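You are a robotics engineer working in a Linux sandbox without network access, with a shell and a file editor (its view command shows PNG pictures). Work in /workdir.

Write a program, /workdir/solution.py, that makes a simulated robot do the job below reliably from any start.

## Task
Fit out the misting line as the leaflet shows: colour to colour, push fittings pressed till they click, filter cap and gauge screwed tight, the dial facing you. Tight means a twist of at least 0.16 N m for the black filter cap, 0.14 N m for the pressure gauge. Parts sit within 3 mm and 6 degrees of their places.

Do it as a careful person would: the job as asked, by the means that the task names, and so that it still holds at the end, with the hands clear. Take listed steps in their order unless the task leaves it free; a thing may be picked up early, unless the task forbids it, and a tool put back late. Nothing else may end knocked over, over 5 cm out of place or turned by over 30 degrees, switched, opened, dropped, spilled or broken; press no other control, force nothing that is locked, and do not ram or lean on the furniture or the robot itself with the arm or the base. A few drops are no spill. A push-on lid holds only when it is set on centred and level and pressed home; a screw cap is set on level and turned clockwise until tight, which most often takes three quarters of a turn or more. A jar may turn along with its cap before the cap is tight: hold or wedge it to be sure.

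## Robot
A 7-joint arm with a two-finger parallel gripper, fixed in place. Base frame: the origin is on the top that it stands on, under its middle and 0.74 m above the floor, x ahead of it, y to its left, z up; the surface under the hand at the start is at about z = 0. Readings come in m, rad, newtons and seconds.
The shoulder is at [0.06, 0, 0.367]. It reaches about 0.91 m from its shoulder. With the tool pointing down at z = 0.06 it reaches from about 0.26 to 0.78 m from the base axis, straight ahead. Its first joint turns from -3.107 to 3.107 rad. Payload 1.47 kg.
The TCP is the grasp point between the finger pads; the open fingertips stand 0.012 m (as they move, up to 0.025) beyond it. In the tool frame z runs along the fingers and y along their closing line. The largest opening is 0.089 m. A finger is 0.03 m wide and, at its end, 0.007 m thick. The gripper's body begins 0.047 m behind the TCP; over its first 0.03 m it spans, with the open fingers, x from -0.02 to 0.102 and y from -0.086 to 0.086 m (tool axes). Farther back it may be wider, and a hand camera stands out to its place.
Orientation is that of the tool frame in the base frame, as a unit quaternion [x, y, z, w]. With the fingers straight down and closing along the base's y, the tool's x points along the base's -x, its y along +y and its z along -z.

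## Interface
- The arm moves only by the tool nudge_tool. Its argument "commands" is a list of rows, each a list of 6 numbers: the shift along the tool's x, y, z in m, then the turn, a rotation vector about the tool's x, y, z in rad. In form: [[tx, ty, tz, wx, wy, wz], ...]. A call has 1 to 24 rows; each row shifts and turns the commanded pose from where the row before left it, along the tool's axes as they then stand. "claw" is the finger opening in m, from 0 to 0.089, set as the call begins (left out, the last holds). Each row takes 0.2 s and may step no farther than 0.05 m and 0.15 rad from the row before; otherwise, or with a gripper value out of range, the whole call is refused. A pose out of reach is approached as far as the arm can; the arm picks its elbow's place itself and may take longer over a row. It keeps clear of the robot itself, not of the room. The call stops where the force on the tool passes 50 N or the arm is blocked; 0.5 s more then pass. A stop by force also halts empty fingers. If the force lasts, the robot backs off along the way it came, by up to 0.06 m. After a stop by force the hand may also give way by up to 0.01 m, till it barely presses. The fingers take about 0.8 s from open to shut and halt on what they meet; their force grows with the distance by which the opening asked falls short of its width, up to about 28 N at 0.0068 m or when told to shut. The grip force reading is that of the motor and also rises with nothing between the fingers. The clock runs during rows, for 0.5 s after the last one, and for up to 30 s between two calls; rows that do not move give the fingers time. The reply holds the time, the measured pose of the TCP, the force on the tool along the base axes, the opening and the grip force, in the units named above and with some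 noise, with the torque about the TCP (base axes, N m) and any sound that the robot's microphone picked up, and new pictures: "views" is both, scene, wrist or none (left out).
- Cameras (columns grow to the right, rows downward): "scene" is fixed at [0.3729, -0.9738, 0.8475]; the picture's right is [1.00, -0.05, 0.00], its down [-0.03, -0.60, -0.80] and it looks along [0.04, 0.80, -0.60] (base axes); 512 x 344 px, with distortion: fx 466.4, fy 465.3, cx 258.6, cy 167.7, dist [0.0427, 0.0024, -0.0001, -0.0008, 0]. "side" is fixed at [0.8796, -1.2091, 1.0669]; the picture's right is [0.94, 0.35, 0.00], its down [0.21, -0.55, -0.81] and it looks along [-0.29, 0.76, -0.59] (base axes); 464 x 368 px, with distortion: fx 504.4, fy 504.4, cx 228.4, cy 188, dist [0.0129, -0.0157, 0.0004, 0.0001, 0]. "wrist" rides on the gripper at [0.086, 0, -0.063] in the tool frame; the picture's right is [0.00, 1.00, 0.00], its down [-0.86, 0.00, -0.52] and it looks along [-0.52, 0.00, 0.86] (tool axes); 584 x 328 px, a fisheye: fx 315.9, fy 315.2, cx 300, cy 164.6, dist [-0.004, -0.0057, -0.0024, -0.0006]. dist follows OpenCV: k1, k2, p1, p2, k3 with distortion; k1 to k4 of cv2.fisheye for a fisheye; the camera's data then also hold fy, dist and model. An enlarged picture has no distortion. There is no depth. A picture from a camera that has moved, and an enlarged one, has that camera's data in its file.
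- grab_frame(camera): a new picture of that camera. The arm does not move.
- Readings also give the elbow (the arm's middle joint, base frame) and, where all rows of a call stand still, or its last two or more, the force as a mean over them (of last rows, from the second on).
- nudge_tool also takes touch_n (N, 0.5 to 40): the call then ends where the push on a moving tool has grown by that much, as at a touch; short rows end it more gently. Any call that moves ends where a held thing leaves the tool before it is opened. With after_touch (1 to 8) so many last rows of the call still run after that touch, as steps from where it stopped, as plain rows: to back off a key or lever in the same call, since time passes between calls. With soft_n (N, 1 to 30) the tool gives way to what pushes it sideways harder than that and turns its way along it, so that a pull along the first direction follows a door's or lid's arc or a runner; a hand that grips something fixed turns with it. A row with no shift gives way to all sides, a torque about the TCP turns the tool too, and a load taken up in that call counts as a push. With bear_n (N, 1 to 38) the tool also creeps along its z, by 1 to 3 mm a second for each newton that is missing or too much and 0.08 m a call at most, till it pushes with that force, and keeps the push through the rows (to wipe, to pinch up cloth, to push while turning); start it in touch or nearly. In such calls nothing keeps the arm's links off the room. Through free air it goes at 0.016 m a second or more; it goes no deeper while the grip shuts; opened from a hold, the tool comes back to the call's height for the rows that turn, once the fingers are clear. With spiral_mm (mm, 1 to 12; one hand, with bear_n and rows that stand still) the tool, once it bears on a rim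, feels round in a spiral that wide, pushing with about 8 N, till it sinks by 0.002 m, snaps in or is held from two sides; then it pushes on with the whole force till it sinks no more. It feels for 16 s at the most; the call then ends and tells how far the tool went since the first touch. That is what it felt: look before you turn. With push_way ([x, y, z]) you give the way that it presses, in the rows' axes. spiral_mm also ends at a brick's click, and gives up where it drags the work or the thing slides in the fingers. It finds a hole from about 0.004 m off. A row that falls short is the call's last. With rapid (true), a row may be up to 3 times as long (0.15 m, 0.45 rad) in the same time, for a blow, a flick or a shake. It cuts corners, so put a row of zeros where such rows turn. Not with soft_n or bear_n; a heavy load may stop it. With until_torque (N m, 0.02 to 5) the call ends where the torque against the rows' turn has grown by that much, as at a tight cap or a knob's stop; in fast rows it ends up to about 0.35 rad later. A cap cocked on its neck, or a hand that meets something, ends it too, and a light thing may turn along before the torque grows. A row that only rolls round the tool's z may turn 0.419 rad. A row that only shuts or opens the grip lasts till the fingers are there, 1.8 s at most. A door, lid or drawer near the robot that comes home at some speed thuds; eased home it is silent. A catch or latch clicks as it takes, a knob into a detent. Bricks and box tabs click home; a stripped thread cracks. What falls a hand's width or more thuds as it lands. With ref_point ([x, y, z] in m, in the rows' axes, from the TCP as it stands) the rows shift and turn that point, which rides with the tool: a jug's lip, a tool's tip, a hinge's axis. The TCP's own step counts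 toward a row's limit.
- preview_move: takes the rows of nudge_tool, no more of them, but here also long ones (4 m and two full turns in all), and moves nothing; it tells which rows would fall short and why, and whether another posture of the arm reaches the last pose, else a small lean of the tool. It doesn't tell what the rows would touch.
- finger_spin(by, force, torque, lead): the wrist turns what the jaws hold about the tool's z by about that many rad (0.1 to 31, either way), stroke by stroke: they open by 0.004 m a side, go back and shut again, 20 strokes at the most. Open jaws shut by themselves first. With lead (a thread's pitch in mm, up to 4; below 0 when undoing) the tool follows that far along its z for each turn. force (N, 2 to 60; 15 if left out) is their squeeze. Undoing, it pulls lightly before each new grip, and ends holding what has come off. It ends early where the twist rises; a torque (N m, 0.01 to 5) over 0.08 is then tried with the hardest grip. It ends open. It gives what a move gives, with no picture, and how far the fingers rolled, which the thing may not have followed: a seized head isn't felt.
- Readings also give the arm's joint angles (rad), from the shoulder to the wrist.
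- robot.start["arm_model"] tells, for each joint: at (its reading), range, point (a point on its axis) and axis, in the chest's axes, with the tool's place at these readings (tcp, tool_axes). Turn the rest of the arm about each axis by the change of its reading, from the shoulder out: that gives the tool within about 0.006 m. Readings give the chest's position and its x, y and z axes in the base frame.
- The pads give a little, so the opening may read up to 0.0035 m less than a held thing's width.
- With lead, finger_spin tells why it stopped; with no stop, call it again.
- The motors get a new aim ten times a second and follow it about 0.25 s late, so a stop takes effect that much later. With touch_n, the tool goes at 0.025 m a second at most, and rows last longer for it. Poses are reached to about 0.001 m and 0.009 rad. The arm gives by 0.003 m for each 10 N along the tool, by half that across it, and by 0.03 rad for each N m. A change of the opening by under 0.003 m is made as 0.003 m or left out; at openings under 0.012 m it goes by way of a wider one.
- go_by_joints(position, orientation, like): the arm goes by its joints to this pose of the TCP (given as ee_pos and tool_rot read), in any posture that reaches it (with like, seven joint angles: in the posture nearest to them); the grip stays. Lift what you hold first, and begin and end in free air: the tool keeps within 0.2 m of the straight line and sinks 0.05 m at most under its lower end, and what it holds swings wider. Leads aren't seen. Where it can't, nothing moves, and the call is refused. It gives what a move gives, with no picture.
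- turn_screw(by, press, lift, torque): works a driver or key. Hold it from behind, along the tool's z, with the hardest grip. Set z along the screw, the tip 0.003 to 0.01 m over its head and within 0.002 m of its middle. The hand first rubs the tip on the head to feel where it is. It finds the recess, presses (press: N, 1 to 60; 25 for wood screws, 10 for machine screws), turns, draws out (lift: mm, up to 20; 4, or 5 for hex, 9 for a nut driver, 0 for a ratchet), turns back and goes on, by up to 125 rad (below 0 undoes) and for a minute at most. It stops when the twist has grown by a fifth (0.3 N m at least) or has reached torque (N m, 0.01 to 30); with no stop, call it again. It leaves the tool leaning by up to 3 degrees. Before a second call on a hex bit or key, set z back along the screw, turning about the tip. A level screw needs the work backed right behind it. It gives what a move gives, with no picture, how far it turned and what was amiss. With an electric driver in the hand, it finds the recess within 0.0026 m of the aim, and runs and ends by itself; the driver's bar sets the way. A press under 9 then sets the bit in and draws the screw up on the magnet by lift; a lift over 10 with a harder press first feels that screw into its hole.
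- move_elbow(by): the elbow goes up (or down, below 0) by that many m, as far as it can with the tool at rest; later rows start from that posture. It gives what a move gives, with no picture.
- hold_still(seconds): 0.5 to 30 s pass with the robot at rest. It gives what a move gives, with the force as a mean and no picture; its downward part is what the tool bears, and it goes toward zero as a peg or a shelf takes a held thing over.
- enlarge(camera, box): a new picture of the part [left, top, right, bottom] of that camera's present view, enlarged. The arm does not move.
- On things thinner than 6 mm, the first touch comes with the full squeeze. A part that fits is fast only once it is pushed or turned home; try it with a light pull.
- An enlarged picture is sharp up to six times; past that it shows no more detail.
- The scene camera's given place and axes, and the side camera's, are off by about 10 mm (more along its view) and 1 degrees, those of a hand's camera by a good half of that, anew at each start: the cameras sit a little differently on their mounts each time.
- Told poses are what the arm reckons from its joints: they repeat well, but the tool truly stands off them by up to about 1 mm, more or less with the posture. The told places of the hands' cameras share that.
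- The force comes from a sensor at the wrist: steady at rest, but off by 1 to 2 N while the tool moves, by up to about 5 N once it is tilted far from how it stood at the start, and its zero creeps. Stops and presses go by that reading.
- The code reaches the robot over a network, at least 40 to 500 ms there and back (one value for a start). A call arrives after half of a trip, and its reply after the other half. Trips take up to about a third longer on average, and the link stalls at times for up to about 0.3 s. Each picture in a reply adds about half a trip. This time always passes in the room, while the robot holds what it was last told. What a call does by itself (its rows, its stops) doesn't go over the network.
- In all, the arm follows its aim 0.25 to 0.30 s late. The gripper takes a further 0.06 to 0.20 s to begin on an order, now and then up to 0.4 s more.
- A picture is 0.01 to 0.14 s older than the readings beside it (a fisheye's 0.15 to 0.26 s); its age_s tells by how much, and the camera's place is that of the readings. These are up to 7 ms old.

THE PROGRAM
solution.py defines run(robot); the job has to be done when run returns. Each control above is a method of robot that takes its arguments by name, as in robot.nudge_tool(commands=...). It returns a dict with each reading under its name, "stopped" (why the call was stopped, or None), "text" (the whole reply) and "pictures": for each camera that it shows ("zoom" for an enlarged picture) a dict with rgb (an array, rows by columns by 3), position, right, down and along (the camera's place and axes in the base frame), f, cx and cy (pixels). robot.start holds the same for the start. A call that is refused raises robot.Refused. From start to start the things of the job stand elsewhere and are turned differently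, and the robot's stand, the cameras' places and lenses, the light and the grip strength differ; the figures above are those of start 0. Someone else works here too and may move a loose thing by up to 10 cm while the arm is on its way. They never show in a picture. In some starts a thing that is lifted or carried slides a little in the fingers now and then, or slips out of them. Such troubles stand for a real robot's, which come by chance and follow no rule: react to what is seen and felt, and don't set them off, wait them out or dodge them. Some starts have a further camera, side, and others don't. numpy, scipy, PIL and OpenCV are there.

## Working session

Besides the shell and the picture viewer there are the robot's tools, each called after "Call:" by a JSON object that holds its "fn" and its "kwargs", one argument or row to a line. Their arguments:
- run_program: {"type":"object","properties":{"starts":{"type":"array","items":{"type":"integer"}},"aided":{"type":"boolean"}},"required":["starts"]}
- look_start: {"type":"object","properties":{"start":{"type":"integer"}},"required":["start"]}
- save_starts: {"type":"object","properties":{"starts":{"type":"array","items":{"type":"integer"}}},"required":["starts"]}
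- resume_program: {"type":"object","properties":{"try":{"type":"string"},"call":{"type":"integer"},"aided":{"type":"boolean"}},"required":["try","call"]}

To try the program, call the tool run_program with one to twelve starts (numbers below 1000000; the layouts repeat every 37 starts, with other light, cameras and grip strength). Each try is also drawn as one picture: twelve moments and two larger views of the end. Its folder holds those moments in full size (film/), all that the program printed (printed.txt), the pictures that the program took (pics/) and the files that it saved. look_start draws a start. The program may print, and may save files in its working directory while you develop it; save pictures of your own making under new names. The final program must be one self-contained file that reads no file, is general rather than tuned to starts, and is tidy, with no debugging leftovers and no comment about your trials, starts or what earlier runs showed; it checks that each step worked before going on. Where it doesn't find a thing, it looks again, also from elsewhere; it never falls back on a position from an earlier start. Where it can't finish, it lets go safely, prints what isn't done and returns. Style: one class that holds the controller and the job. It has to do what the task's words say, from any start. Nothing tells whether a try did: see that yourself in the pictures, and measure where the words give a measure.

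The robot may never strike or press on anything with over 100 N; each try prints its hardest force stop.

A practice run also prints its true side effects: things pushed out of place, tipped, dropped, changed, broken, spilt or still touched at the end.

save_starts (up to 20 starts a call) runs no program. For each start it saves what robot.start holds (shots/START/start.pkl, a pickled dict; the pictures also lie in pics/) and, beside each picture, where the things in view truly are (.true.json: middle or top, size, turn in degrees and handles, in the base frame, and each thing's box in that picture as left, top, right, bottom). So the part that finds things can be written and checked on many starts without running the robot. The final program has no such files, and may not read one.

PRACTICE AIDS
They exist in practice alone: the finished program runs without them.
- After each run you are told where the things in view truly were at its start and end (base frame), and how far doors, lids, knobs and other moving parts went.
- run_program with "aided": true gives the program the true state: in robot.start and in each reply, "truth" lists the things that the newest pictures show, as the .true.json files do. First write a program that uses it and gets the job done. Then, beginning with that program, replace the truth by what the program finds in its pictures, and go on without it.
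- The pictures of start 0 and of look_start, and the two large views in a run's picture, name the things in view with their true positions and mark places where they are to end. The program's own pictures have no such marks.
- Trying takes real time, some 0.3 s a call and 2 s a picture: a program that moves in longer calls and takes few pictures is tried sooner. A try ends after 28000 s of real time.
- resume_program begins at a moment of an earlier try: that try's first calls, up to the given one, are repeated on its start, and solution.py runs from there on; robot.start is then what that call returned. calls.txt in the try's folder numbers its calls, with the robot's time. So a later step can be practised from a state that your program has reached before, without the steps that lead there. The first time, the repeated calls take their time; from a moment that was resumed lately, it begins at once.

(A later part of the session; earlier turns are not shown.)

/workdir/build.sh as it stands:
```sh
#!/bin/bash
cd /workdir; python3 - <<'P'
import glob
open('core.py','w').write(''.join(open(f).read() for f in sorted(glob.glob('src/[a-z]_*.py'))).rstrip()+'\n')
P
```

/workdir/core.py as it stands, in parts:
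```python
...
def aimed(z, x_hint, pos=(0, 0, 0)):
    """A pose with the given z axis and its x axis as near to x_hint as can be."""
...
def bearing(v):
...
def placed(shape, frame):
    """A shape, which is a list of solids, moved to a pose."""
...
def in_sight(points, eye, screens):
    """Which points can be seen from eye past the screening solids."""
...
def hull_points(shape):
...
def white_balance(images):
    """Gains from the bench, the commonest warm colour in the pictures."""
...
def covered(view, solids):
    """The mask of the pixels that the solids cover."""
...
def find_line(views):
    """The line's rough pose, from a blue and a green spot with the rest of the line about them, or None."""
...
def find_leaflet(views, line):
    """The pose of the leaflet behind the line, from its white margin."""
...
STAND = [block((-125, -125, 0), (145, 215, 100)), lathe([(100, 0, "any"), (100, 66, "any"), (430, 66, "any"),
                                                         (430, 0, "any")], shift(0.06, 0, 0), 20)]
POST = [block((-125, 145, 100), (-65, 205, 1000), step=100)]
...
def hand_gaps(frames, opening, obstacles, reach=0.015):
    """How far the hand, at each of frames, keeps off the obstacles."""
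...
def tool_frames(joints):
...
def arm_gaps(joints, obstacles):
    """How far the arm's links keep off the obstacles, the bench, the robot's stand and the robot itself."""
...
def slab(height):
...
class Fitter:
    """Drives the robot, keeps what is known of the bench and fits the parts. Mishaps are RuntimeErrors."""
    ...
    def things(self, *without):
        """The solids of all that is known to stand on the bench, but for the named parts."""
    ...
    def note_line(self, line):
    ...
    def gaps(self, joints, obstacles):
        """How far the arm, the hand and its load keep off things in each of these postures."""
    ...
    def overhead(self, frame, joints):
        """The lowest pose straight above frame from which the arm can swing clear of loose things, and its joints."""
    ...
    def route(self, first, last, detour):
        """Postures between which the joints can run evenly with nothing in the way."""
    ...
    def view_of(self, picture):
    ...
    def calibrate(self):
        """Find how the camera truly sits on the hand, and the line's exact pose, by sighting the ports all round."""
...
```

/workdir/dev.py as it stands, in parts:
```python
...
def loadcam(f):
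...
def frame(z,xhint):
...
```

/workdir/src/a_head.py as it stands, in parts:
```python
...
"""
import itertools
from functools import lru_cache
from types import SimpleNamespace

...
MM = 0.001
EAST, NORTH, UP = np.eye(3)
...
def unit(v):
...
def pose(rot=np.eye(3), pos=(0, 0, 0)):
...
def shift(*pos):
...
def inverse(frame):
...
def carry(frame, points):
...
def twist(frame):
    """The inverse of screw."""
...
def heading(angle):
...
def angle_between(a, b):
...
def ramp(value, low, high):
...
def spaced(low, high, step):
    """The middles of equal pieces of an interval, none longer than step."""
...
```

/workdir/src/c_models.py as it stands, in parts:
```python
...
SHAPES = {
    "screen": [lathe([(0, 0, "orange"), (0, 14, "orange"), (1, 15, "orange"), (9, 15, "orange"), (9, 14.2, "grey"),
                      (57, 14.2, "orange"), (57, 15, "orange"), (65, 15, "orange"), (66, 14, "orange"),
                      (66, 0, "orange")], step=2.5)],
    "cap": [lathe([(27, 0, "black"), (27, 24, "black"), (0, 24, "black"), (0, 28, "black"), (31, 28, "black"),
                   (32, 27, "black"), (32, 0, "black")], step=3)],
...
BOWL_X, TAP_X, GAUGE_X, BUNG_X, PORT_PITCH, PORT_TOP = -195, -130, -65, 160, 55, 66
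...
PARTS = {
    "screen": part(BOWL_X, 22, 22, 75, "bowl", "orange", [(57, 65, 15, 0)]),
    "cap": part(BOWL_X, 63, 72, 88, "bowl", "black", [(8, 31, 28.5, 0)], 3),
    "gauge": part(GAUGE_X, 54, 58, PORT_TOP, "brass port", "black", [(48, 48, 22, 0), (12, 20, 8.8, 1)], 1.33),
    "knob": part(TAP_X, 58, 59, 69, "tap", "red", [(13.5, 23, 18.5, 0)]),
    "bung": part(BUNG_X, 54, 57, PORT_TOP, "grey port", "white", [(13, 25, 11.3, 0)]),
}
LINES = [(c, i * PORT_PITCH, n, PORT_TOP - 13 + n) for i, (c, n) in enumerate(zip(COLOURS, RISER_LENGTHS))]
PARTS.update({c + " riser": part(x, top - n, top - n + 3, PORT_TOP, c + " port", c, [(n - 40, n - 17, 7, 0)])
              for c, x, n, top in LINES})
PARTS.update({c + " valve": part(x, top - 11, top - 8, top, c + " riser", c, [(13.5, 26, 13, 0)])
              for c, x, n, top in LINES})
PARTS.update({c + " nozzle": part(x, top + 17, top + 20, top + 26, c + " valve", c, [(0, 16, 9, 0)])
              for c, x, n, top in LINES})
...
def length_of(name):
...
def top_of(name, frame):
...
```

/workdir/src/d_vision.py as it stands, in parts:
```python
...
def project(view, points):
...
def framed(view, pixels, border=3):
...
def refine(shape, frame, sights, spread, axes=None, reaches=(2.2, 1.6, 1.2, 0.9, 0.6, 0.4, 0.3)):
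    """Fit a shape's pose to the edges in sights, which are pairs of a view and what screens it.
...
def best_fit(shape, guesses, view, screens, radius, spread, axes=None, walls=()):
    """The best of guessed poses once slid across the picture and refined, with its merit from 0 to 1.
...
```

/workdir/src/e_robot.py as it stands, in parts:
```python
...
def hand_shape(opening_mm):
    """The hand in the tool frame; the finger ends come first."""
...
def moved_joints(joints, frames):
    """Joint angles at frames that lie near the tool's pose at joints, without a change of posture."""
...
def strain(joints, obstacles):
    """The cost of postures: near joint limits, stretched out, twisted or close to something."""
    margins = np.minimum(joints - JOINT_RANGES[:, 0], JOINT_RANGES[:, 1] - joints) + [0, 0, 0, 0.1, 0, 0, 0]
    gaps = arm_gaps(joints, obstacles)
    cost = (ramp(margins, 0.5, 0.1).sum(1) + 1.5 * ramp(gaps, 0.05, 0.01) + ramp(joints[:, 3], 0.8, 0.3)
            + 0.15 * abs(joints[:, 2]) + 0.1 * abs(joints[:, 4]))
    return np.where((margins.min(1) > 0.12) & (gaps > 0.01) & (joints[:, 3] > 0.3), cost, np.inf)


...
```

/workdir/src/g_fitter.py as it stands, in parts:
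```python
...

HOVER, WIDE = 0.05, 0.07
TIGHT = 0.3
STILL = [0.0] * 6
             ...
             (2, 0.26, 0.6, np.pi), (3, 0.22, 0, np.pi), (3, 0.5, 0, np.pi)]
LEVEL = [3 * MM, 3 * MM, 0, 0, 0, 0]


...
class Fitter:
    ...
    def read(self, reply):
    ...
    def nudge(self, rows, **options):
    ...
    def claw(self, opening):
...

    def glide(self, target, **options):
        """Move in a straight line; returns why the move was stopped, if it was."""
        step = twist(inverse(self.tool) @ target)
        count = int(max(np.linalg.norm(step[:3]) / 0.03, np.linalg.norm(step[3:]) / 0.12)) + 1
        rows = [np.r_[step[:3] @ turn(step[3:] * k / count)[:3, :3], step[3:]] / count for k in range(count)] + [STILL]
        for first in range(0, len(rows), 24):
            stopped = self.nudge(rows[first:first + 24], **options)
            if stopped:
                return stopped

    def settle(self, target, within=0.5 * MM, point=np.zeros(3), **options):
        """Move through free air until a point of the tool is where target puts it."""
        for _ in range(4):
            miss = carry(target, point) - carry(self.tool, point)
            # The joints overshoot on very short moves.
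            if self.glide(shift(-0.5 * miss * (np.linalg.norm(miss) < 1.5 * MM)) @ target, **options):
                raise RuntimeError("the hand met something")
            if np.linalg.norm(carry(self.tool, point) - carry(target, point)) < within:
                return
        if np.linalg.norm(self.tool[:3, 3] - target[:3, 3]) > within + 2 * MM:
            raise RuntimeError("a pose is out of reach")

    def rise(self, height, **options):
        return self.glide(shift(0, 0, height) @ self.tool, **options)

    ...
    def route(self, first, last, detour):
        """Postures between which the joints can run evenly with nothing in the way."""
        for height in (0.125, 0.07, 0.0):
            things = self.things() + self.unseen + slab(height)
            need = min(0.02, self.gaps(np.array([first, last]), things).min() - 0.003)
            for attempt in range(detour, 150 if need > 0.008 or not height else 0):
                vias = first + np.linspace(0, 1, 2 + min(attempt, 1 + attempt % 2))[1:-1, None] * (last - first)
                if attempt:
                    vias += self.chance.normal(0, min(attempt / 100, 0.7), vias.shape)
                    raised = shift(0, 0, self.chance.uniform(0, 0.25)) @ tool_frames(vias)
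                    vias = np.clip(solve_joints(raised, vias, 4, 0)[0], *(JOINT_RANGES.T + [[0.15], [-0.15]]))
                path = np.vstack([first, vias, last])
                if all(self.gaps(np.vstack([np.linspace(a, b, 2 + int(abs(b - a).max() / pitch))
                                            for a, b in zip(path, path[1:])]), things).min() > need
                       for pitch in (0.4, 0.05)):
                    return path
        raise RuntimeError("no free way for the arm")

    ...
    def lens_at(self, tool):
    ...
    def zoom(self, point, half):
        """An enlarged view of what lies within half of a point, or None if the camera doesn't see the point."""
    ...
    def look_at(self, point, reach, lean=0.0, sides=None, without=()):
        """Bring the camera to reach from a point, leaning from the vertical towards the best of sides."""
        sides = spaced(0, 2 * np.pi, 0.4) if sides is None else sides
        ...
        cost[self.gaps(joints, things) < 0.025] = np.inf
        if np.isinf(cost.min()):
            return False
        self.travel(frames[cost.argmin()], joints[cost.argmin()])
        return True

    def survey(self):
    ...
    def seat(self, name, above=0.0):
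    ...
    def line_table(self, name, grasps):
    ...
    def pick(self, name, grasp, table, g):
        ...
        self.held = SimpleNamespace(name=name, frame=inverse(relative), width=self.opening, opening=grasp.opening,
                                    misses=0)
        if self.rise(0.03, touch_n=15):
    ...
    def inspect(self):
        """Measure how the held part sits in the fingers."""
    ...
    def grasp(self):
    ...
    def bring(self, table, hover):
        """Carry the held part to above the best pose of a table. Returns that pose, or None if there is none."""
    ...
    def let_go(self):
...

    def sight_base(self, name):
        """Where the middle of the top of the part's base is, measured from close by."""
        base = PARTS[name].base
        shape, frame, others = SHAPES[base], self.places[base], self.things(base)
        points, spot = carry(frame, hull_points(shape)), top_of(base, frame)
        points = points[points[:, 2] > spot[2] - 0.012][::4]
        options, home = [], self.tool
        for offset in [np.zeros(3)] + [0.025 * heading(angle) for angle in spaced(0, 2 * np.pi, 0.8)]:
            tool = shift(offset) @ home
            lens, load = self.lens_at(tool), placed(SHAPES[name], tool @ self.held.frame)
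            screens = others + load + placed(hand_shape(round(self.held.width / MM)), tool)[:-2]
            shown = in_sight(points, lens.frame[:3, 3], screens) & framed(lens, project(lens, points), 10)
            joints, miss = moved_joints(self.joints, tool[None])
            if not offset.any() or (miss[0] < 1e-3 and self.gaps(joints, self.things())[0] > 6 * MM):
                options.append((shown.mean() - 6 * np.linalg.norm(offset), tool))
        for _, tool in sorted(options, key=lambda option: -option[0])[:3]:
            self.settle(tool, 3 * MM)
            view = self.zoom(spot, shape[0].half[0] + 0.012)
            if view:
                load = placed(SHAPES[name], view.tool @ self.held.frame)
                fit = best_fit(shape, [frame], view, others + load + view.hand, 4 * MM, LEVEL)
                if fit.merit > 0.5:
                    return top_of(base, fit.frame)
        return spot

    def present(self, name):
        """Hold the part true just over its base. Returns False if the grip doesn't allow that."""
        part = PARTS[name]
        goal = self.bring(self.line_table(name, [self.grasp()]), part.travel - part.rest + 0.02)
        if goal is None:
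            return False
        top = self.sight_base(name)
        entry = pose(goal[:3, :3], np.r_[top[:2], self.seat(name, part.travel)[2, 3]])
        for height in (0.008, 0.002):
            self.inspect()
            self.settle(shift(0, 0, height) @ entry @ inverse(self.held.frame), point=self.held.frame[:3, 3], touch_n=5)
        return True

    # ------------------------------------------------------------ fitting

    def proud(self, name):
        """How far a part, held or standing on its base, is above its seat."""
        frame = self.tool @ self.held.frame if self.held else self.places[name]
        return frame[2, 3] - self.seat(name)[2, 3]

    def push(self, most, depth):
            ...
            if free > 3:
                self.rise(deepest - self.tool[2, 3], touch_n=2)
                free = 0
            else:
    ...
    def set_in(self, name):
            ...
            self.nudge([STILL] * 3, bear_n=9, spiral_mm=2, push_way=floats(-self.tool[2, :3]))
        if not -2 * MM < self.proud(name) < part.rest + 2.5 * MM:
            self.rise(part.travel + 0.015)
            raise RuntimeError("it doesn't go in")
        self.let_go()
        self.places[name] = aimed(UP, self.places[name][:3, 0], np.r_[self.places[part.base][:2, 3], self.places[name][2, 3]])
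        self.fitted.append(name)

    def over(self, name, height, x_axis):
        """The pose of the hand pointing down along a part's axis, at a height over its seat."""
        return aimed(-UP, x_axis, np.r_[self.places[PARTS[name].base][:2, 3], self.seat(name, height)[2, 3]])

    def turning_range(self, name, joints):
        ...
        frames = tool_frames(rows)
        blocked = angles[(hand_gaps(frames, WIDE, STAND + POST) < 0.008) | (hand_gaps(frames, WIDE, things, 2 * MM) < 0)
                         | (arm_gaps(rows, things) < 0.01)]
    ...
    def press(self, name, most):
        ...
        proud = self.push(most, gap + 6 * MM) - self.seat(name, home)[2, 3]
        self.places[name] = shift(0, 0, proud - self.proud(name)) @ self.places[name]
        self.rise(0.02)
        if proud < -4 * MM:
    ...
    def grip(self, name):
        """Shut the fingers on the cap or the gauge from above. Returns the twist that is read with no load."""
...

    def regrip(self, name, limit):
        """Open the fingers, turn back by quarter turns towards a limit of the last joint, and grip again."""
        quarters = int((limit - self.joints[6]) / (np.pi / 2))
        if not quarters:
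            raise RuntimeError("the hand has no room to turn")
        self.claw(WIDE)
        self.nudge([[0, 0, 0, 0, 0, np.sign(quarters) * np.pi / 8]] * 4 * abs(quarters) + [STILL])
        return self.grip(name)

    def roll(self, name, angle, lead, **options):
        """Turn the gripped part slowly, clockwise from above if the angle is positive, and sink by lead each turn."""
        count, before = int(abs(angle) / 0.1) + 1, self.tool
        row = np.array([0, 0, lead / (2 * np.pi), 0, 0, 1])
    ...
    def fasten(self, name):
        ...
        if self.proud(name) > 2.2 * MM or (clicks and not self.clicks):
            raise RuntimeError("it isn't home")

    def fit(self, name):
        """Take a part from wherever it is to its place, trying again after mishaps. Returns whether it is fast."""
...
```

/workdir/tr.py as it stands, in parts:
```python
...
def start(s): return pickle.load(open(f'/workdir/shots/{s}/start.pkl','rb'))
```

View /workdir/v/a.png

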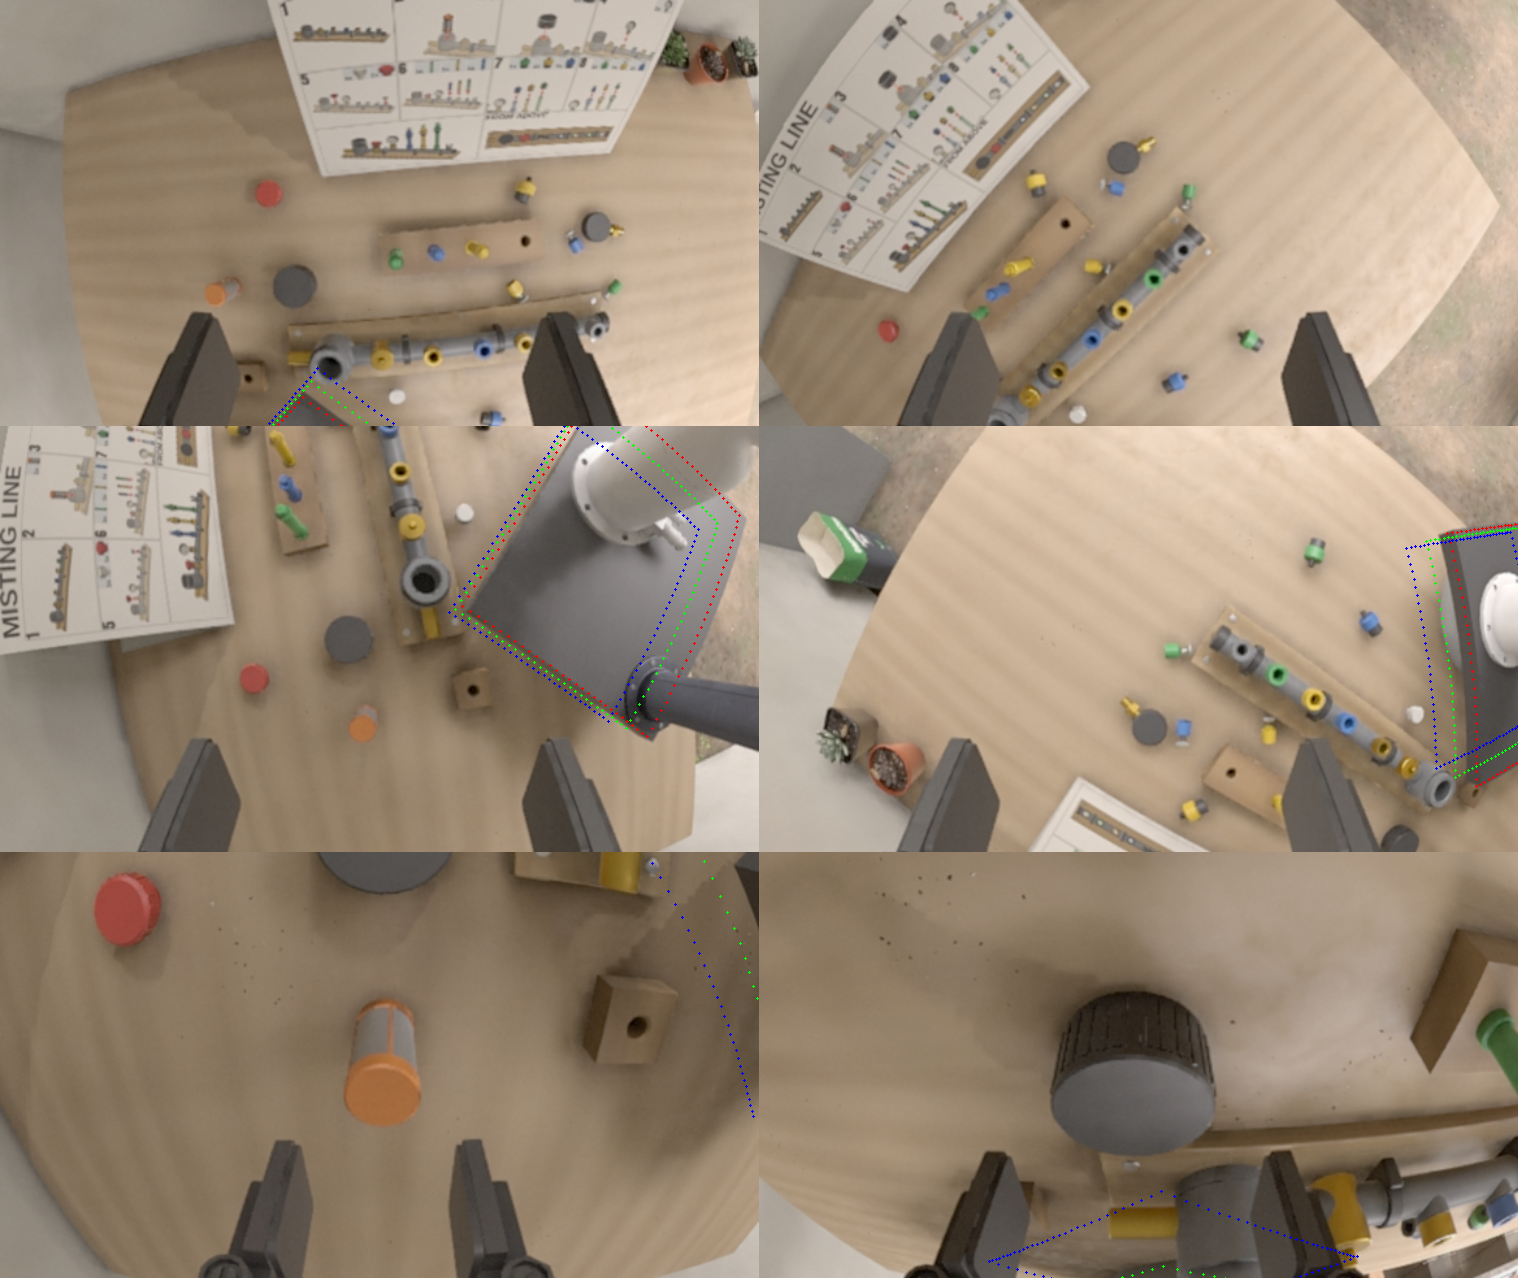

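```bash
cd /workdir && head -c 900 shots/1/pics/000_wrist.true.json | tr -d '\n ' ; echo; sed -n '915,925p' runs/024_start3/calls.txt | cut -c1-400; ls runs/024_start3/ | grep -v '^fit_' | tr '\n' ' '; ls runs/024_start3/ | grep 'fit_09' | tr '\n' ' '
```

```text
{"time_s":0.0,"things":[{"name":"filterscreen","centre":[0.158,0.383,0.033],"size":[0.03,0.03,0.066],"yaw":122.0,"tilt":0,"foot_top_z":[0.0,0.066],"box":[518,-129,606,-41]},{"name":"blackfiltercap","centre":[0.228,0.312,0.016],"size":[0.056,0.056,0.032],"yaw":-36.0,"tilt":0,"foot_top_z":[0.0,0.032],"box":[485,-95,561,-19]},{"name":"pressuregauge","centre":[0.566,0.022,0.01],"size":[0.044,0.02,0.07],"yaw":-149.0,"tilt":91,"foot_top_z":[-0.001,0.02],"box":[273,152,321,187]},{"name":"redtapknob","centre":[0.301,0.418,0.013],"size":[0.036,0.036,0.025],"yaw":114.0,"tilt":0,"foot_top_z":[0.0,0.025],"box":[556,-7,589,32]},{"name":"whitebung","centre":[0.195,0.107,0.013],"size":[0.022,0.022,0.026],"yaw":-63.0,"tilt":0,"foot_top_z":[0.0,0.026],"box":[356,-130,385,-107]},{"name":
915 1586.3 s nudge_tool
916 1587.7 s nudge_tool
917 1589.0 s nudge_tool
918 1590.4 s nudge_tool
919 1591.9 s nudge_tool
920 1593.4 s nudge_tool
921 1594.9 s nudge_tool
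922 1596.5 s nudge_tool
923 1614.0 s nudge_tool
924 1615.3 s nudge_tool
925 1617.1 s nudge_tool
calls.txt ck_blue_nozzle.pkl ck_blue_riser.pkl ck_blue_valve.pkl ck_bung.pkl ck_cap.pkl ck_gauge.pkl ck_green_riser.pkl ck_green_valve.pkl ck_knob.pkl ck_screen.pkl ck_yellow_riser.pkl ck_yellow_valve.pkl film film.png log.txt pics printed.txt solution.py fit_0904_136_blue_valve.jpg fit_0906_137_blue_valve.jpg fit_0908_138_blue_valve.jpg fit_0909_139_blue_nozzle.jpg fit_0914_140_blue_nozzle.jpg fit_0929_141_blue_valve.jpg fit_0931_142_blue_valve.jpg fit_0933_143_blue_valve.jpg fit_0934_144_blue_nozzle.jpg fit_0939_145_blue_nozzle.jpg fit_0959_146_blue_nozzle.jpg fit_0971_147_blue_nozzle.jpg fit_0977_148_blue_nozzle.jpg fit_0984_149_blue_valve.jpg fit_0986_150_blue_valve.jpg fit_0988_151_blue_valve.jpg fit_0989_152_blue_nozzle.jpg fit_0994_153_blue_nozzle.jpg 
```

```bash
cd /workdir && R=runs/024_start3; python3 mont.py -o v/a.png -c 3 -s 450 $R/fit_0904_136_blue_valve.jpg $R/fit_0906_137_blue_valve.jpg $R/fit_0908_138_blue_valve.jpg $R/fit_0909_139_blue_nozzle.jpg $R/fit_0914_140_blue_nozzle.jpg $R/fit_0994_153_blue_nozzle.jpg; cat mont.py viz.py
```

```text
import sys,cv2,numpy as np
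def mont(files,out,cols=3,w=None,rot=False,scale=1.0,label=True):
    ims=[]
    for f in files:
        im=cv2.imread(f) if isinstance(f,str) else f.copy()
        if rot: im=np.ascontiguousarray(im[::-1,::-1])
        if scale!=1: im=cv2.resize(im,None,fx=scale,fy=scale,interpolation=cv2.INTER_CUBIC if scale>1 else cv2.INTER_AREA)
        if label and isinstance(f,str): cv2.putText(im,f.split('/')[-1][:-4],(3,14),cv2.FONT_HERSHEY_SIMPLEX,0.5,(255,0,255),1)
        ims.append(im)
    H=max(i.shape[0] for i in ims);W=max(i.shape[1] for i in ims)
    rows=(len(ims)+cols-1)//cols
    o=np.zeros((rows*H,cols*W,3),np.uint8)
    for k,i in enumerate(ims):
        r,c=divmod(k,cols); o[r*H:r*H+i.shape[0],c*W:c*W+i.shape[1]]=i
    cv2.imwrite(out,o)
if __name__=='__main__':
    import argparse
    a=argparse.ArgumentParser();a.add_argument('files',nargs='+');a.add_argument('-o',default='/workdir/v/m.png');a.add_argument('-c',type=int,default=3);a.add_argument('-r',action='store_true');a.add_argument('-s',type=float,default=1)
    a=a.parse_args(); mont(a.files,a.o,a.c,rot=a.r,scale=a.s)
import core as C, numpy as np, cv2
from dev import loadcam
from mont import mont
np.set_printoptions(precision=4,suppress=True,linewidth=160)
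def draw(view,solids,screens=(),im=None,col=(255,0,255)):
    if im is None: im=np.ascontiguousarray(view.rgb[:,:,::-1].clip(0,255).astype(np.uint8))
    p,t=C.outline(solids,view.frame[:3,3],screens)
    if len(p):
        u,n=C.edge_normals(view,p,t); d=n[:,::-1]*[1,-1]*2
        for a,b in zip(u,d):
            if abs(a).max()<3000: cv2.line(im,tuple(((a-b)*16).astype(int).tolist()),tuple(((a+b)*16).astype(int).tolist()),col,1,cv2.LINE_AA,4)
    return imTraceback (most recent call last):
  File "/workdir/mont.py", line 19, in <module>
    a=a.parse_args(); mont(a.files,a.o,a.c,rot=a.r,scale=a.s)
                      ~~~~^^^^^^^^^^^^^^^^^^^^^^^^^^^^^^^^^^^
  File "/workdir/mont.py", line 7, in mont
    if scale!=1: im=cv2.resize(im,None,fx=scale,fy=scale,interpolation=cv2.INTER_CUBIC if scale>1 else cv2.INTER_AREA)
                    ~~~~~~~~~~^^^^^^^^^^^^^^^^^^^^^^^^^^^^^^^^^^^^^^^^^^^^^^^^^^^^^^^^^^^^^^^^^^^^^^^^^^^^^^^^^^^^^^^^
cv2.error: OpenCV(4.12.0) /io/opencv/modules/core/src/alloc.cpp:73: error: (-4:Insufficient memory) Failed to allocate 207191520000 bytes in function 'OutOfMemoryError'
```

View /workdir/v/a.png

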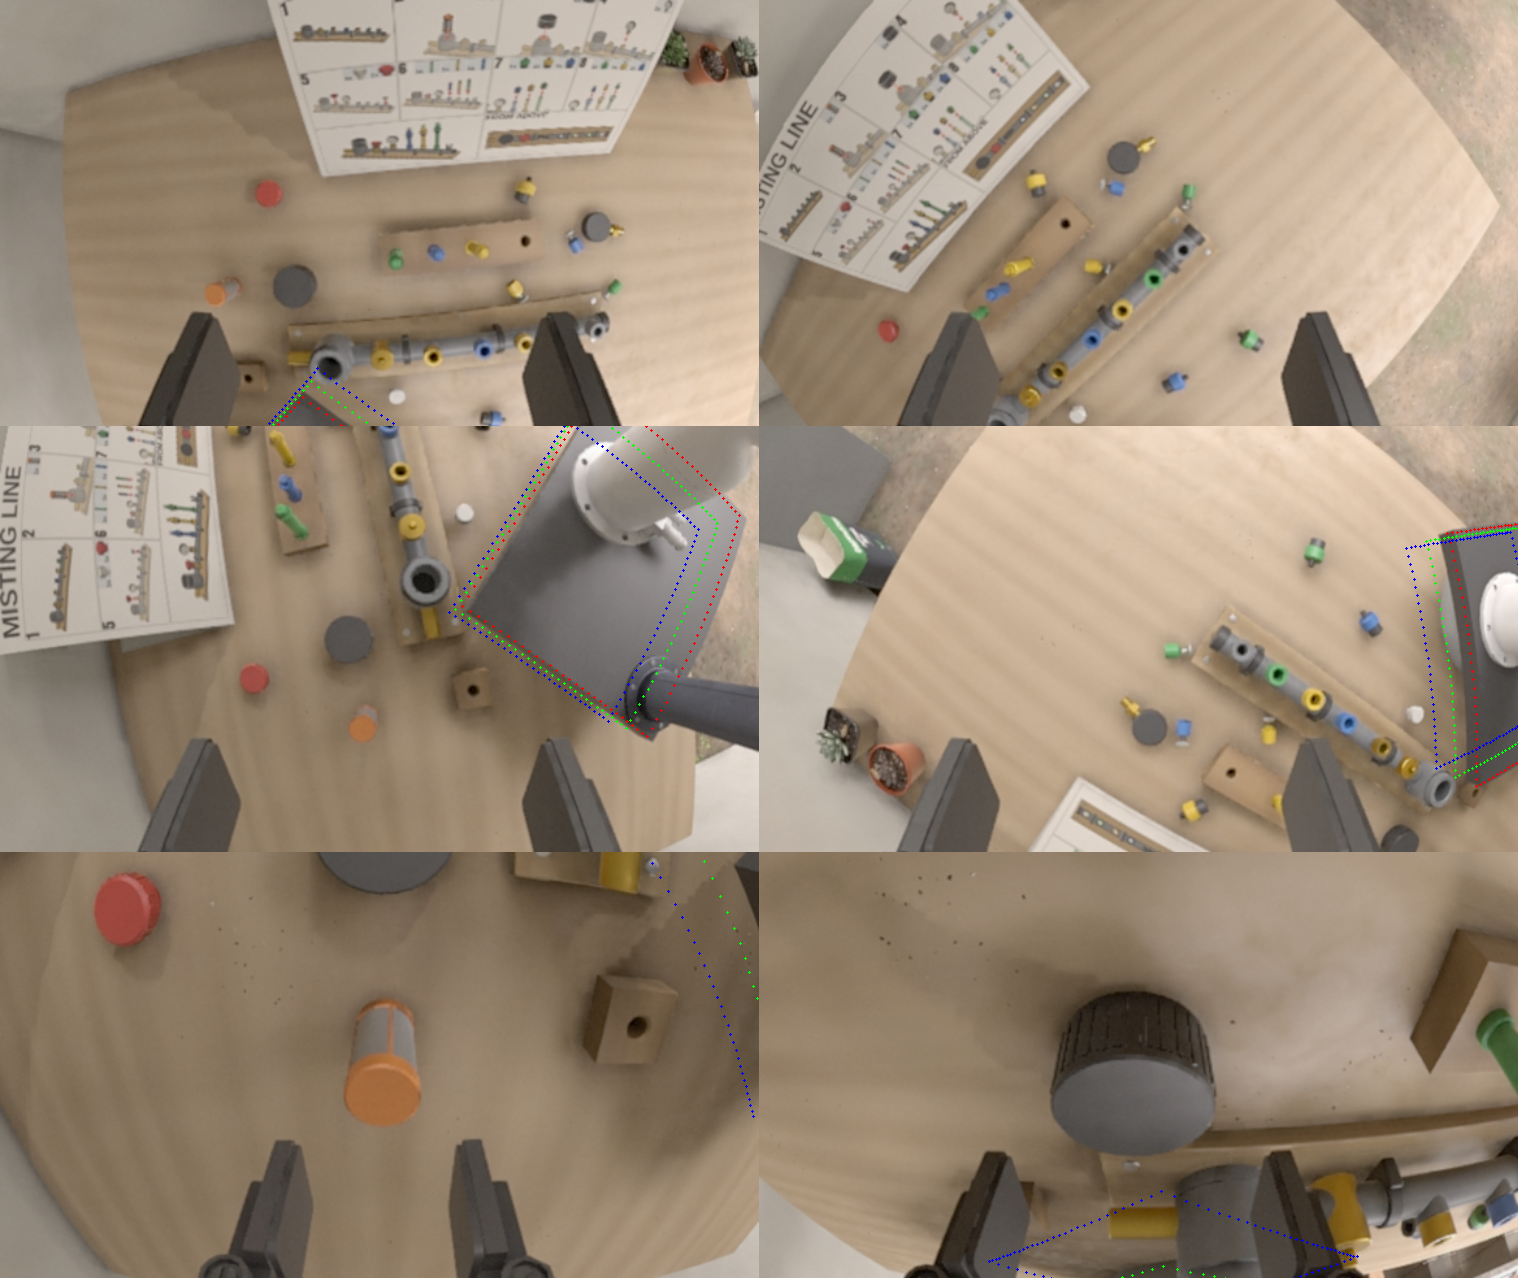

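```bash
cd /workdir && R=runs/024_start3; python3 mont.py -o v/a.png -c 3 -s 0.8 $R/fit_0904_136_blue_valve.jpg $R/fit_0906_137_blue_valve.jpg $R/fit_0908_138_blue_valve.jpg $R/fit_0909_139_blue_nozzle.jpg $R/fit_0914_140_blue_nozzle.jpg $R/fit_0994_153_blue_nozzle.jpg
```

```text
(no output)
```

View /workdir/v/a.png

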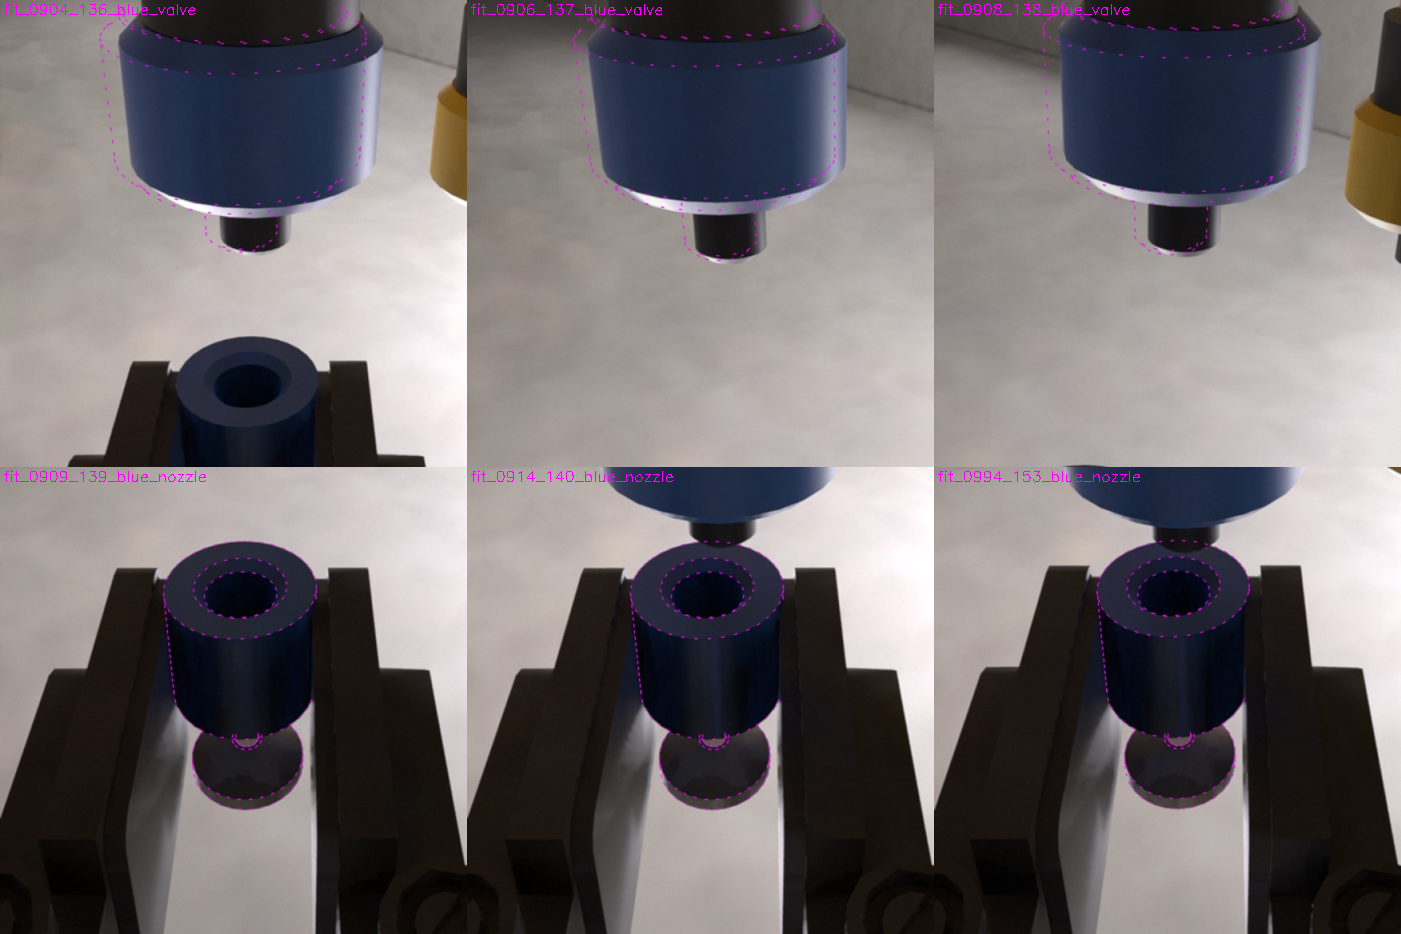

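```bash
cd /workdir && cat > t17.py <<'E'
import sys,pickle,glob; import numpy as np, cv2
import core as C; from core import *; from dev import loadcam
np.set_printoptions(precision=3,suppress=True,linewidth=160)
st=pickle.load(open('shots/2/start.pkl','rb'))
class R: start=st; Refused=KeyError
f=Fitter(R)
views=[]
for p in sorted(glob.glob('runs/024_start2/pics/*wrist.png'))[1:]:
    v=f.view_of(loadcam(p[:-4])); v.hidden=covered(v,v.hand); views.append(v)
b=white_balance([v.rgb for v in views])
for v in views: v.balance=b
line=find_line(views); f.leaflet,f.unseen=find_leaflet(views,line),slab(0.12); f.note_line(line)
print(line[:3,3],np.degrees(bearing(line[:3,0])),f.leaflet[:3,3],np.degrees(bearing(f.leaflet[:3,0])))
f.joints=np.array([-0.178, -0.834, -0.387, 2.51, -0.471, 0.918, 0.368]); f.tool=tool_frames(f.joints)[0]
def travel(frame,joints):
    print('to',frame[:3,3],joints); last=f.overhead(frame,joints)[1]; print(last)
    th=f.things()+f.unseen
    print(f.gaps(np.array([f.joints,last]),th), arm_gaps(np.array([f.joints,last]),th))
    print(f.gaps(np.linspace(f.joints,last,12),th))
    print(f.route(f.joints,last,0)); raise SystemExit
f.travel=travel
f.calibrate()
E
python3 t17.py
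```

```text
[ 0.24  -0.187  0.   ] -92.40205672433652 [ 0.494 -0.153  0.   ] -90.68318333894403
to [ 0.214 -0.209  0.468] [-1.618 -1.329  0.275  2.624  0.549  1.357 -0.528]
[-1.618 -1.329  0.275  2.624  0.549  1.357 -0.528]
[0.03 0.03] [0.024 0.037]
[ 0.03   0.03   0.006 -0.026 -0.057 -0.087 -0.075 -0.072 -0.052 -0.025  0.009  0.03 ]Traceback (most recent call last):
  File "/workdir/t17.py", line 22, in <module>
    f.calibrate()
    ~~~~~~~~~~~^^
  File "/workdir/core.py", line 1276, in calibrate
    if self.look_at(middle, reach, lean, away + side + np.linspace(-0.9, 0.9, 7), names):
       ~~~~~~~~~~~~^^^^^^^^^^^^^^^^^^^^^^^^^^^^^^^^^^^^^^^^^^^^^^^^^^^^^^^^^^^^^^^^^^^^^
  File "/workdir/core.py", line 1250, in look_at
    self.travel(frames[cost.argmin()], joints[cost.argmin()])
    ~~~~~~~~~~~^^^^^^^^^^^^^^^^^^^^^^^^^^^^^^^^^^^^^^^^^^^^^^
  File "/workdir/t17.py", line 20, in travel
    print(f.route(f.joints,last,0)); raise SystemExit
          ~~~~~~~^^^^^^^^^^^^^^^^^
  File "/workdir/core.py", line 1174, in route
    raise RuntimeError("no free way for the arm")
RuntimeError: no free way for the arm
```

```bash
cd /workdir && python3 - <<'E'
import re
def sub(path,old,new,count=1):
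    s=open(path).read(); assert s.count(old)>=1,(path,old); open(path,'w').write(s.replace(old,new) if count==0 else s.replace(old,new,count))
G='src/g_fitter.py'
sub('src/e_robot.py',"""            + 0.15 * abs(joints[:, 2])""","""            + ramp(joints[:, 1], -0.7, -1.3) + 0.15 * abs(joints[:, 2])""")
sub('src/c_models.py','part(BUNG_X, 54, 57,','part(BUNG_X, 54, 55,')
sub('src/c_models.py','top - n + 3','top - n + 1')
sub('src/c_models.py','top - 11, top - 8','top - 11, top - 10')
sub('src/c_models.py','top + 17, top + 20','top + 17, top + 18')
sub(G,"""                vias = first + np.linspace(0, 1, 2 + min(attempt, 1 + attempt % 2))[1:-1, None] * (last - first)
                if attempt:
                    vias += self.chance.normal(0, min(attempt / 100, 0.7), vias.shape)
""","""                vias = first + np.linspace(0, 1, 2 + min(attempt, 1 + attempt % 2))[1:-1, None] * (last - first)
                if attempt % 4 == 3:
                    vias = np.array([first, last])
                    vias[:, [1, 3]] += self.chance.uniform(0, min(attempt / 40, 1)) * ([0, 1.5] - vias[:, [1, 3]])
                elif attempt:
                    vias += self.chance.normal(0, min(attempt / 100, 0.7), vias.shape)
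""")
sub(G,"""        if np.isinf(cost.min()):
            return False
        self.travel(frames[cost.argmin()], joints[cost.argmin()])
        return True
""","""        for k in np.argsort(cost)[:min(3, np.isfinite(cost).sum())]:
            with suppress(RuntimeError):
                self.travel(frames[k], joints[k])
                return True
        return False
""")
sub('src/a_head.py',"import itertools\n","import itertools\nfrom contextlib import suppress\n")
# settle
s=open(G).read()
a=s.index("    def settle("); b=s.index("    def rise(")
s=s[:a]+'''    def approach(self, target, point=np.zeros(3), gain=1.0, **options):
        """Move through free air to bring a point of the tool to where target puts it. Returns what it misses by."""
        miss = carry(target, point) - carry(self.tool, point)
        # A joint overshoots whenever it reverses, so the slightest turns are left out.
        aligned = np.linalg.norm(twist(inverse(self.tool) @ target)[3:]) < 0.012
        if self.glide(shift(gain * miss) @ self.tool if aligned else target, **options):
            raise RuntimeError("the hand met something")
        return np.linalg.norm(carry(target, point) - carry(self.tool, point))

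    def settle(self, target, within=0.6 * MM, **options):
        miss = np.linalg.norm(target[:3, 3] - self.tool[:3, 3])
        for _ in range(3):
            miss = self.approach(target, gain=0.5 if miss < 1.5 * MM else 1, **options)
            if miss < within:
                return
        if miss > within + 2 * MM:
            raise RuntimeError("a pose is out of reach")

'''+s[b:]
a=s.index("    def sight_base("); b=s.index("    # ------------------------------------------------------------ fitting")
s=s[:a]+'''    def sight_base(self, name):
        """Where the middle of the top of the part's base is, measured from two places close by."""
        base = PARTS[name].base
        shape, frame, others = SHAPES[base], self.places[base], self.things(base)
        points, spot = carry(frame, hull_points(shape)), top_of(base, frame)
        points = points[points[:, 2] > spot[2] - 0.012][::4]
        options, sights = [], []
        for offset in [np.zeros(3)] + [0.025 * heading(angle) for angle in spaced(0, 2 * np.pi, 0.8)]:
            tool = shift(offset) @ self.tool
            lens, load = self.lens_at(tool), placed(SHAPES[name], tool @ self.held.frame)
            screens = others + load + placed(hand_shape(round(self.held.width / MM)), tool)[:-2]
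            shown = in_sight(points, lens.frame[:3, 3], screens) & framed(lens, project(lens, points), 10)
            joints, miss = moved_joints(self.joints, tool[None])
            if not offset.any() or (miss[0] < 1e-3 and self.gaps(joints, self.things())[0] > 6 * MM):
                options.append((shown.mean(), unit(lens.frame[:3, 3] - spot), tool))
        pair = max(itertools.combinations(options, 2), default=options,
                   key=lambda two: np.sqrt(two[0][0] * two[1][0]) * (0.3 + angle_between(two[0][1], two[1][1])))
        for _, _, tool in pair:
            self.settle(tool, 3 * MM)
            view = self.zoom(spot - 5 * MM * UP, shape[0].half[0] + 0.012)
            if view:
                screens = others + placed(SHAPES[name], view.tool @ self.held.frame) + view.hand
                fit = best_fit(shape, [frame], view, screens, 4 * MM, UPRIGHT, np.eye(4))
                if fit.merit > 0.5:
                    frame, sights = fit.frame, sights + [(view, screens)]
        if len(sights) > 1:
            frame, _ = refine(shape, frame, sights, UPRIGHT)
        return top_of(base, frame)

    def present(self, name):
        """Hold the part true just over its base. Returns the height of its rim, or None if the grip doesn't allow it."""
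        part = PARTS[name]
        goal = self.bring(self.line_table(name, [self.grasp()]), part.travel - part.rest + 0.02)
        if goal is None:
            return None
        rim = self.sight_base(name) - top_of(part.base, self.places[part.base]) + self.seat(name, part.travel)[:3, 3]
        rim[:2] += self.places[part.base][:2, 3] - self.seat(name)[:2, 3]
        for height, look in ((18, False), (11, True), (7, True), (4, False), (1.5, False)):
            if look:
                self.inspect()
            self.approach(pose(goal[:3, :3], rim + height * MM * UP) @ inverse(self.held.frame), self.held.frame[:3, 3],
                          touch_n=5)
        return rim[2]

'''+s[b:]
open(G,'w').write(s)
sub(G,"LEVEL = [3 * MM, 3 * MM, 0, 0, 0, 0]\n","LEVEL, UPRIGHT = [3 * MM, 3 * MM, 0, 0, 0, 0], [2 * MM, 2 * MM, 0.7 * MM, 0, 0, 0]\n")
sub(G,"""        rim = self.sight_base(name) - top_of(part.base, self.places[part.base]) + self.seat(name, part.travel)[:3, 3]
        rim[:2] += self.places[part.base][:2, 3] - self.seat(name)[:2, 3]
""","""        rim = self.sight_base(name) + (part.rim - length_of(part.base)) * UP
""")
E
grep -n "travel\b" src/g_fitter.py src/c_models.py | grep -v "self.travel("
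```

```text
src/g_fitter.py:142:    def travel(self, frame, joints):
src/g_fitter.py:361:                       placed(SHAPES[part.base], self.places[part.base]), self.joints, part.travel + 0.02)
src/g_fitter.py:496:        goal = self.bring(self.line_table(name, [self.grasp()]), part.travel - part.rest + 0.02)
src/g_fitter.py:547:            self.rise(part.travel + 0.015)
src/c_models.py:86:    return SimpleNamespace(seat=shift(x * MM, 0, seat * MM), rest=(rest - seat) * MM, travel=(rim - seat) * MM,
```

```bash
cd /workdir && cat > ed.py <<'E'
G='src/g_fitter.py'
def sub(old,new,path=G):
    s=open(path).read(); assert s.count(old)==1,(path,s.count(old),old); open(path,'w').write(s.replace(old,new))
def between(a,b,new,path=G):
    s=open(path).read(); i=s.index(a); j=s.index(b,i) if b else len(s); open(path,'w').write(s[:i]+new+s[j:])
E
python3 - <<'E'
from ed import *
sub('''"""Where the middle of the top of the part's base is, measured from two places close by."""''','''"""How far the part's base stands from its noted place as the hand now reckons, measured from two sides."""''')
sub("        return top_of(base, frame)\n","        return top_of(base, frame) - spot\n")
between("    def present(","    # ------------------------------------------------------------ fitting",'''    def present(self, name):
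        """Hold the part true just over its base. Returns False if the grip doesn't allow that."""
        part, held = PARTS[name], self.held
        goal = self.bring(self.line_table(name, [self.grasp()]), part.travel - part.rest + 0.02)
        if goal is None:
            return False
        held.drift = self.sight_base(name)
        entry = pose(goal[:3, :3], self.seat(name, part.travel)[:3, 3] + held.drift)
        for height, look in ((18, False), (11, True), (7, True), (4, False), (1.5, False)):
            if look:
                self.inspect()
            self.approach(shift(0, 0, height * MM) @ entry @ inverse(held.frame), held.frame[:3, 3], touch_n=5)
        return True

''')
sub("""                                    misses=0)""","""                                    misses=0, drift=np.zeros(3))""")
sub("""        frame = self.tool @ self.held.frame if self.held else self.places[name]
""","""        frame = shift(-self.held.drift) @ self.tool @ self.held.frame if self.held else self.places[name]
""")
sub("""                self.rise(deepest - self.tool[2, 3], touch_n=2)
""","""                self.rise(deepest - self.tool[2, 3], pace=1.5 * MM, touch_n=2)
""")
sub('''    def glide(self, target, **options):
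        """Move in a straight line; returns why the move was stopped, if it was."""''','''    def glide(self, target, pace=0.03, **options):
        """Move in a straight line, by pace each row; returns why the move was stopped, if it was."""''')
sub("np.linalg.norm(step[:3]) / 0.03,","np.linalg.norm(step[:3]) / pace,")
sub("""        if not -2 * MM < self.proud(name) < part.rest + 2.5 * MM:
            self.rise(part.travel + 0.015)
            raise RuntimeError("it doesn't go in")
        self.let_go()
        self.places[name] = aimed(UP, self.places[name][:3, 0], np.r_[self.places[part.base][:2, 3], self.places[name][2, 3]])
        self.fitted.append(name)
""","""        proud = self.proud(name)
        if not -2.5 * MM < proud < part.rest + 2.5 * MM:
            self.rise(part.travel + 0.015)
            raise RuntimeError("it doesn't go in")
        self.let_go()
        self.note_seated(name, proud)
        self.fitted.append(name)

    def note_seated(self, name, proud):
        self.places[name] = aimed(UP, self.places[name][:3, 0], self.seat(name, proud)[:3, 3])
""")
sub("""        return aimed(-UP, x_axis, np.r_[self.places[PARTS[name].base][:2, 3], self.seat(name, height)[2, 3]])""","""        return aimed(-UP, x_axis, self.seat(name, height)[:3, 3])""")
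sub("""        self.places[name] = shift(0, 0, proud - self.proud(name)) @ self.places[name]
""","""        self.note_seated(name, proud)
""")
sub("""            raise RuntimeError("it isn't home")
""","""            raise RuntimeError("it isn't home")
        self.note_seated(name, 0)
""")
# turning
sub("HOVER, WIDE = 0.05, 0.07","HOVER, WIDE = 0.05, 0.064")
sub("(hand_gaps(frames, WIDE, STAND + POST) < 0.008)","(hand_gaps(frames, WIDE, STAND + POST) < 0.005)")
between("    def regrip(","    def roll(",'''    def regrip(self, name, limit):
        """Open the fingers, turn back towards a limit of the last joint, and grip again; the gauge by whole quarters."""
        step = np.pi / 2 if name == "gauge" else 0.1
        angle = step * int((limit - self.joints[6]) / step)
        if abs(angle) < 0.3:
            raise RuntimeError("the hand has no room to turn")
        count = int(abs(angle) / 0.4) + 1
        self.claw(WIDE)
        self.nudge([[0, 0, 0, 0, 0, angle / count]] * count + [STILL])
        return self.grip(name)

''')
E
./build.sh && python3 t17.py 2>&1 | tail -8
```

```text
[ 0.24  -0.187  0.   ] -92.40205672433652 [ 0.494 -0.153  0.   ] -90.68318333894403
to [ 0.211 -0.273  0.468] [-1.312 -0.332 -0.079  2.005  0.404  1.803 -2.211]
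[-1.312 -0.332 -0.079  2.005  0.404  1.803 -2.211]
[0.03 0.03] [0.024 0.037]
[0.03  0.03  0.03  0.023 0.015 0.012 0.017 0.027 0.03  0.03  0.03  0.03 ]
[[-0.178 -0.834 -0.387  2.51  -0.471  0.918  0.368]
 [-0.714 -0.367 -0.229  1.542  0.004  1.866 -0.906]
 [-1.312 -0.332 -0.079  2.005  0.404  1.803 -2.211]]
```

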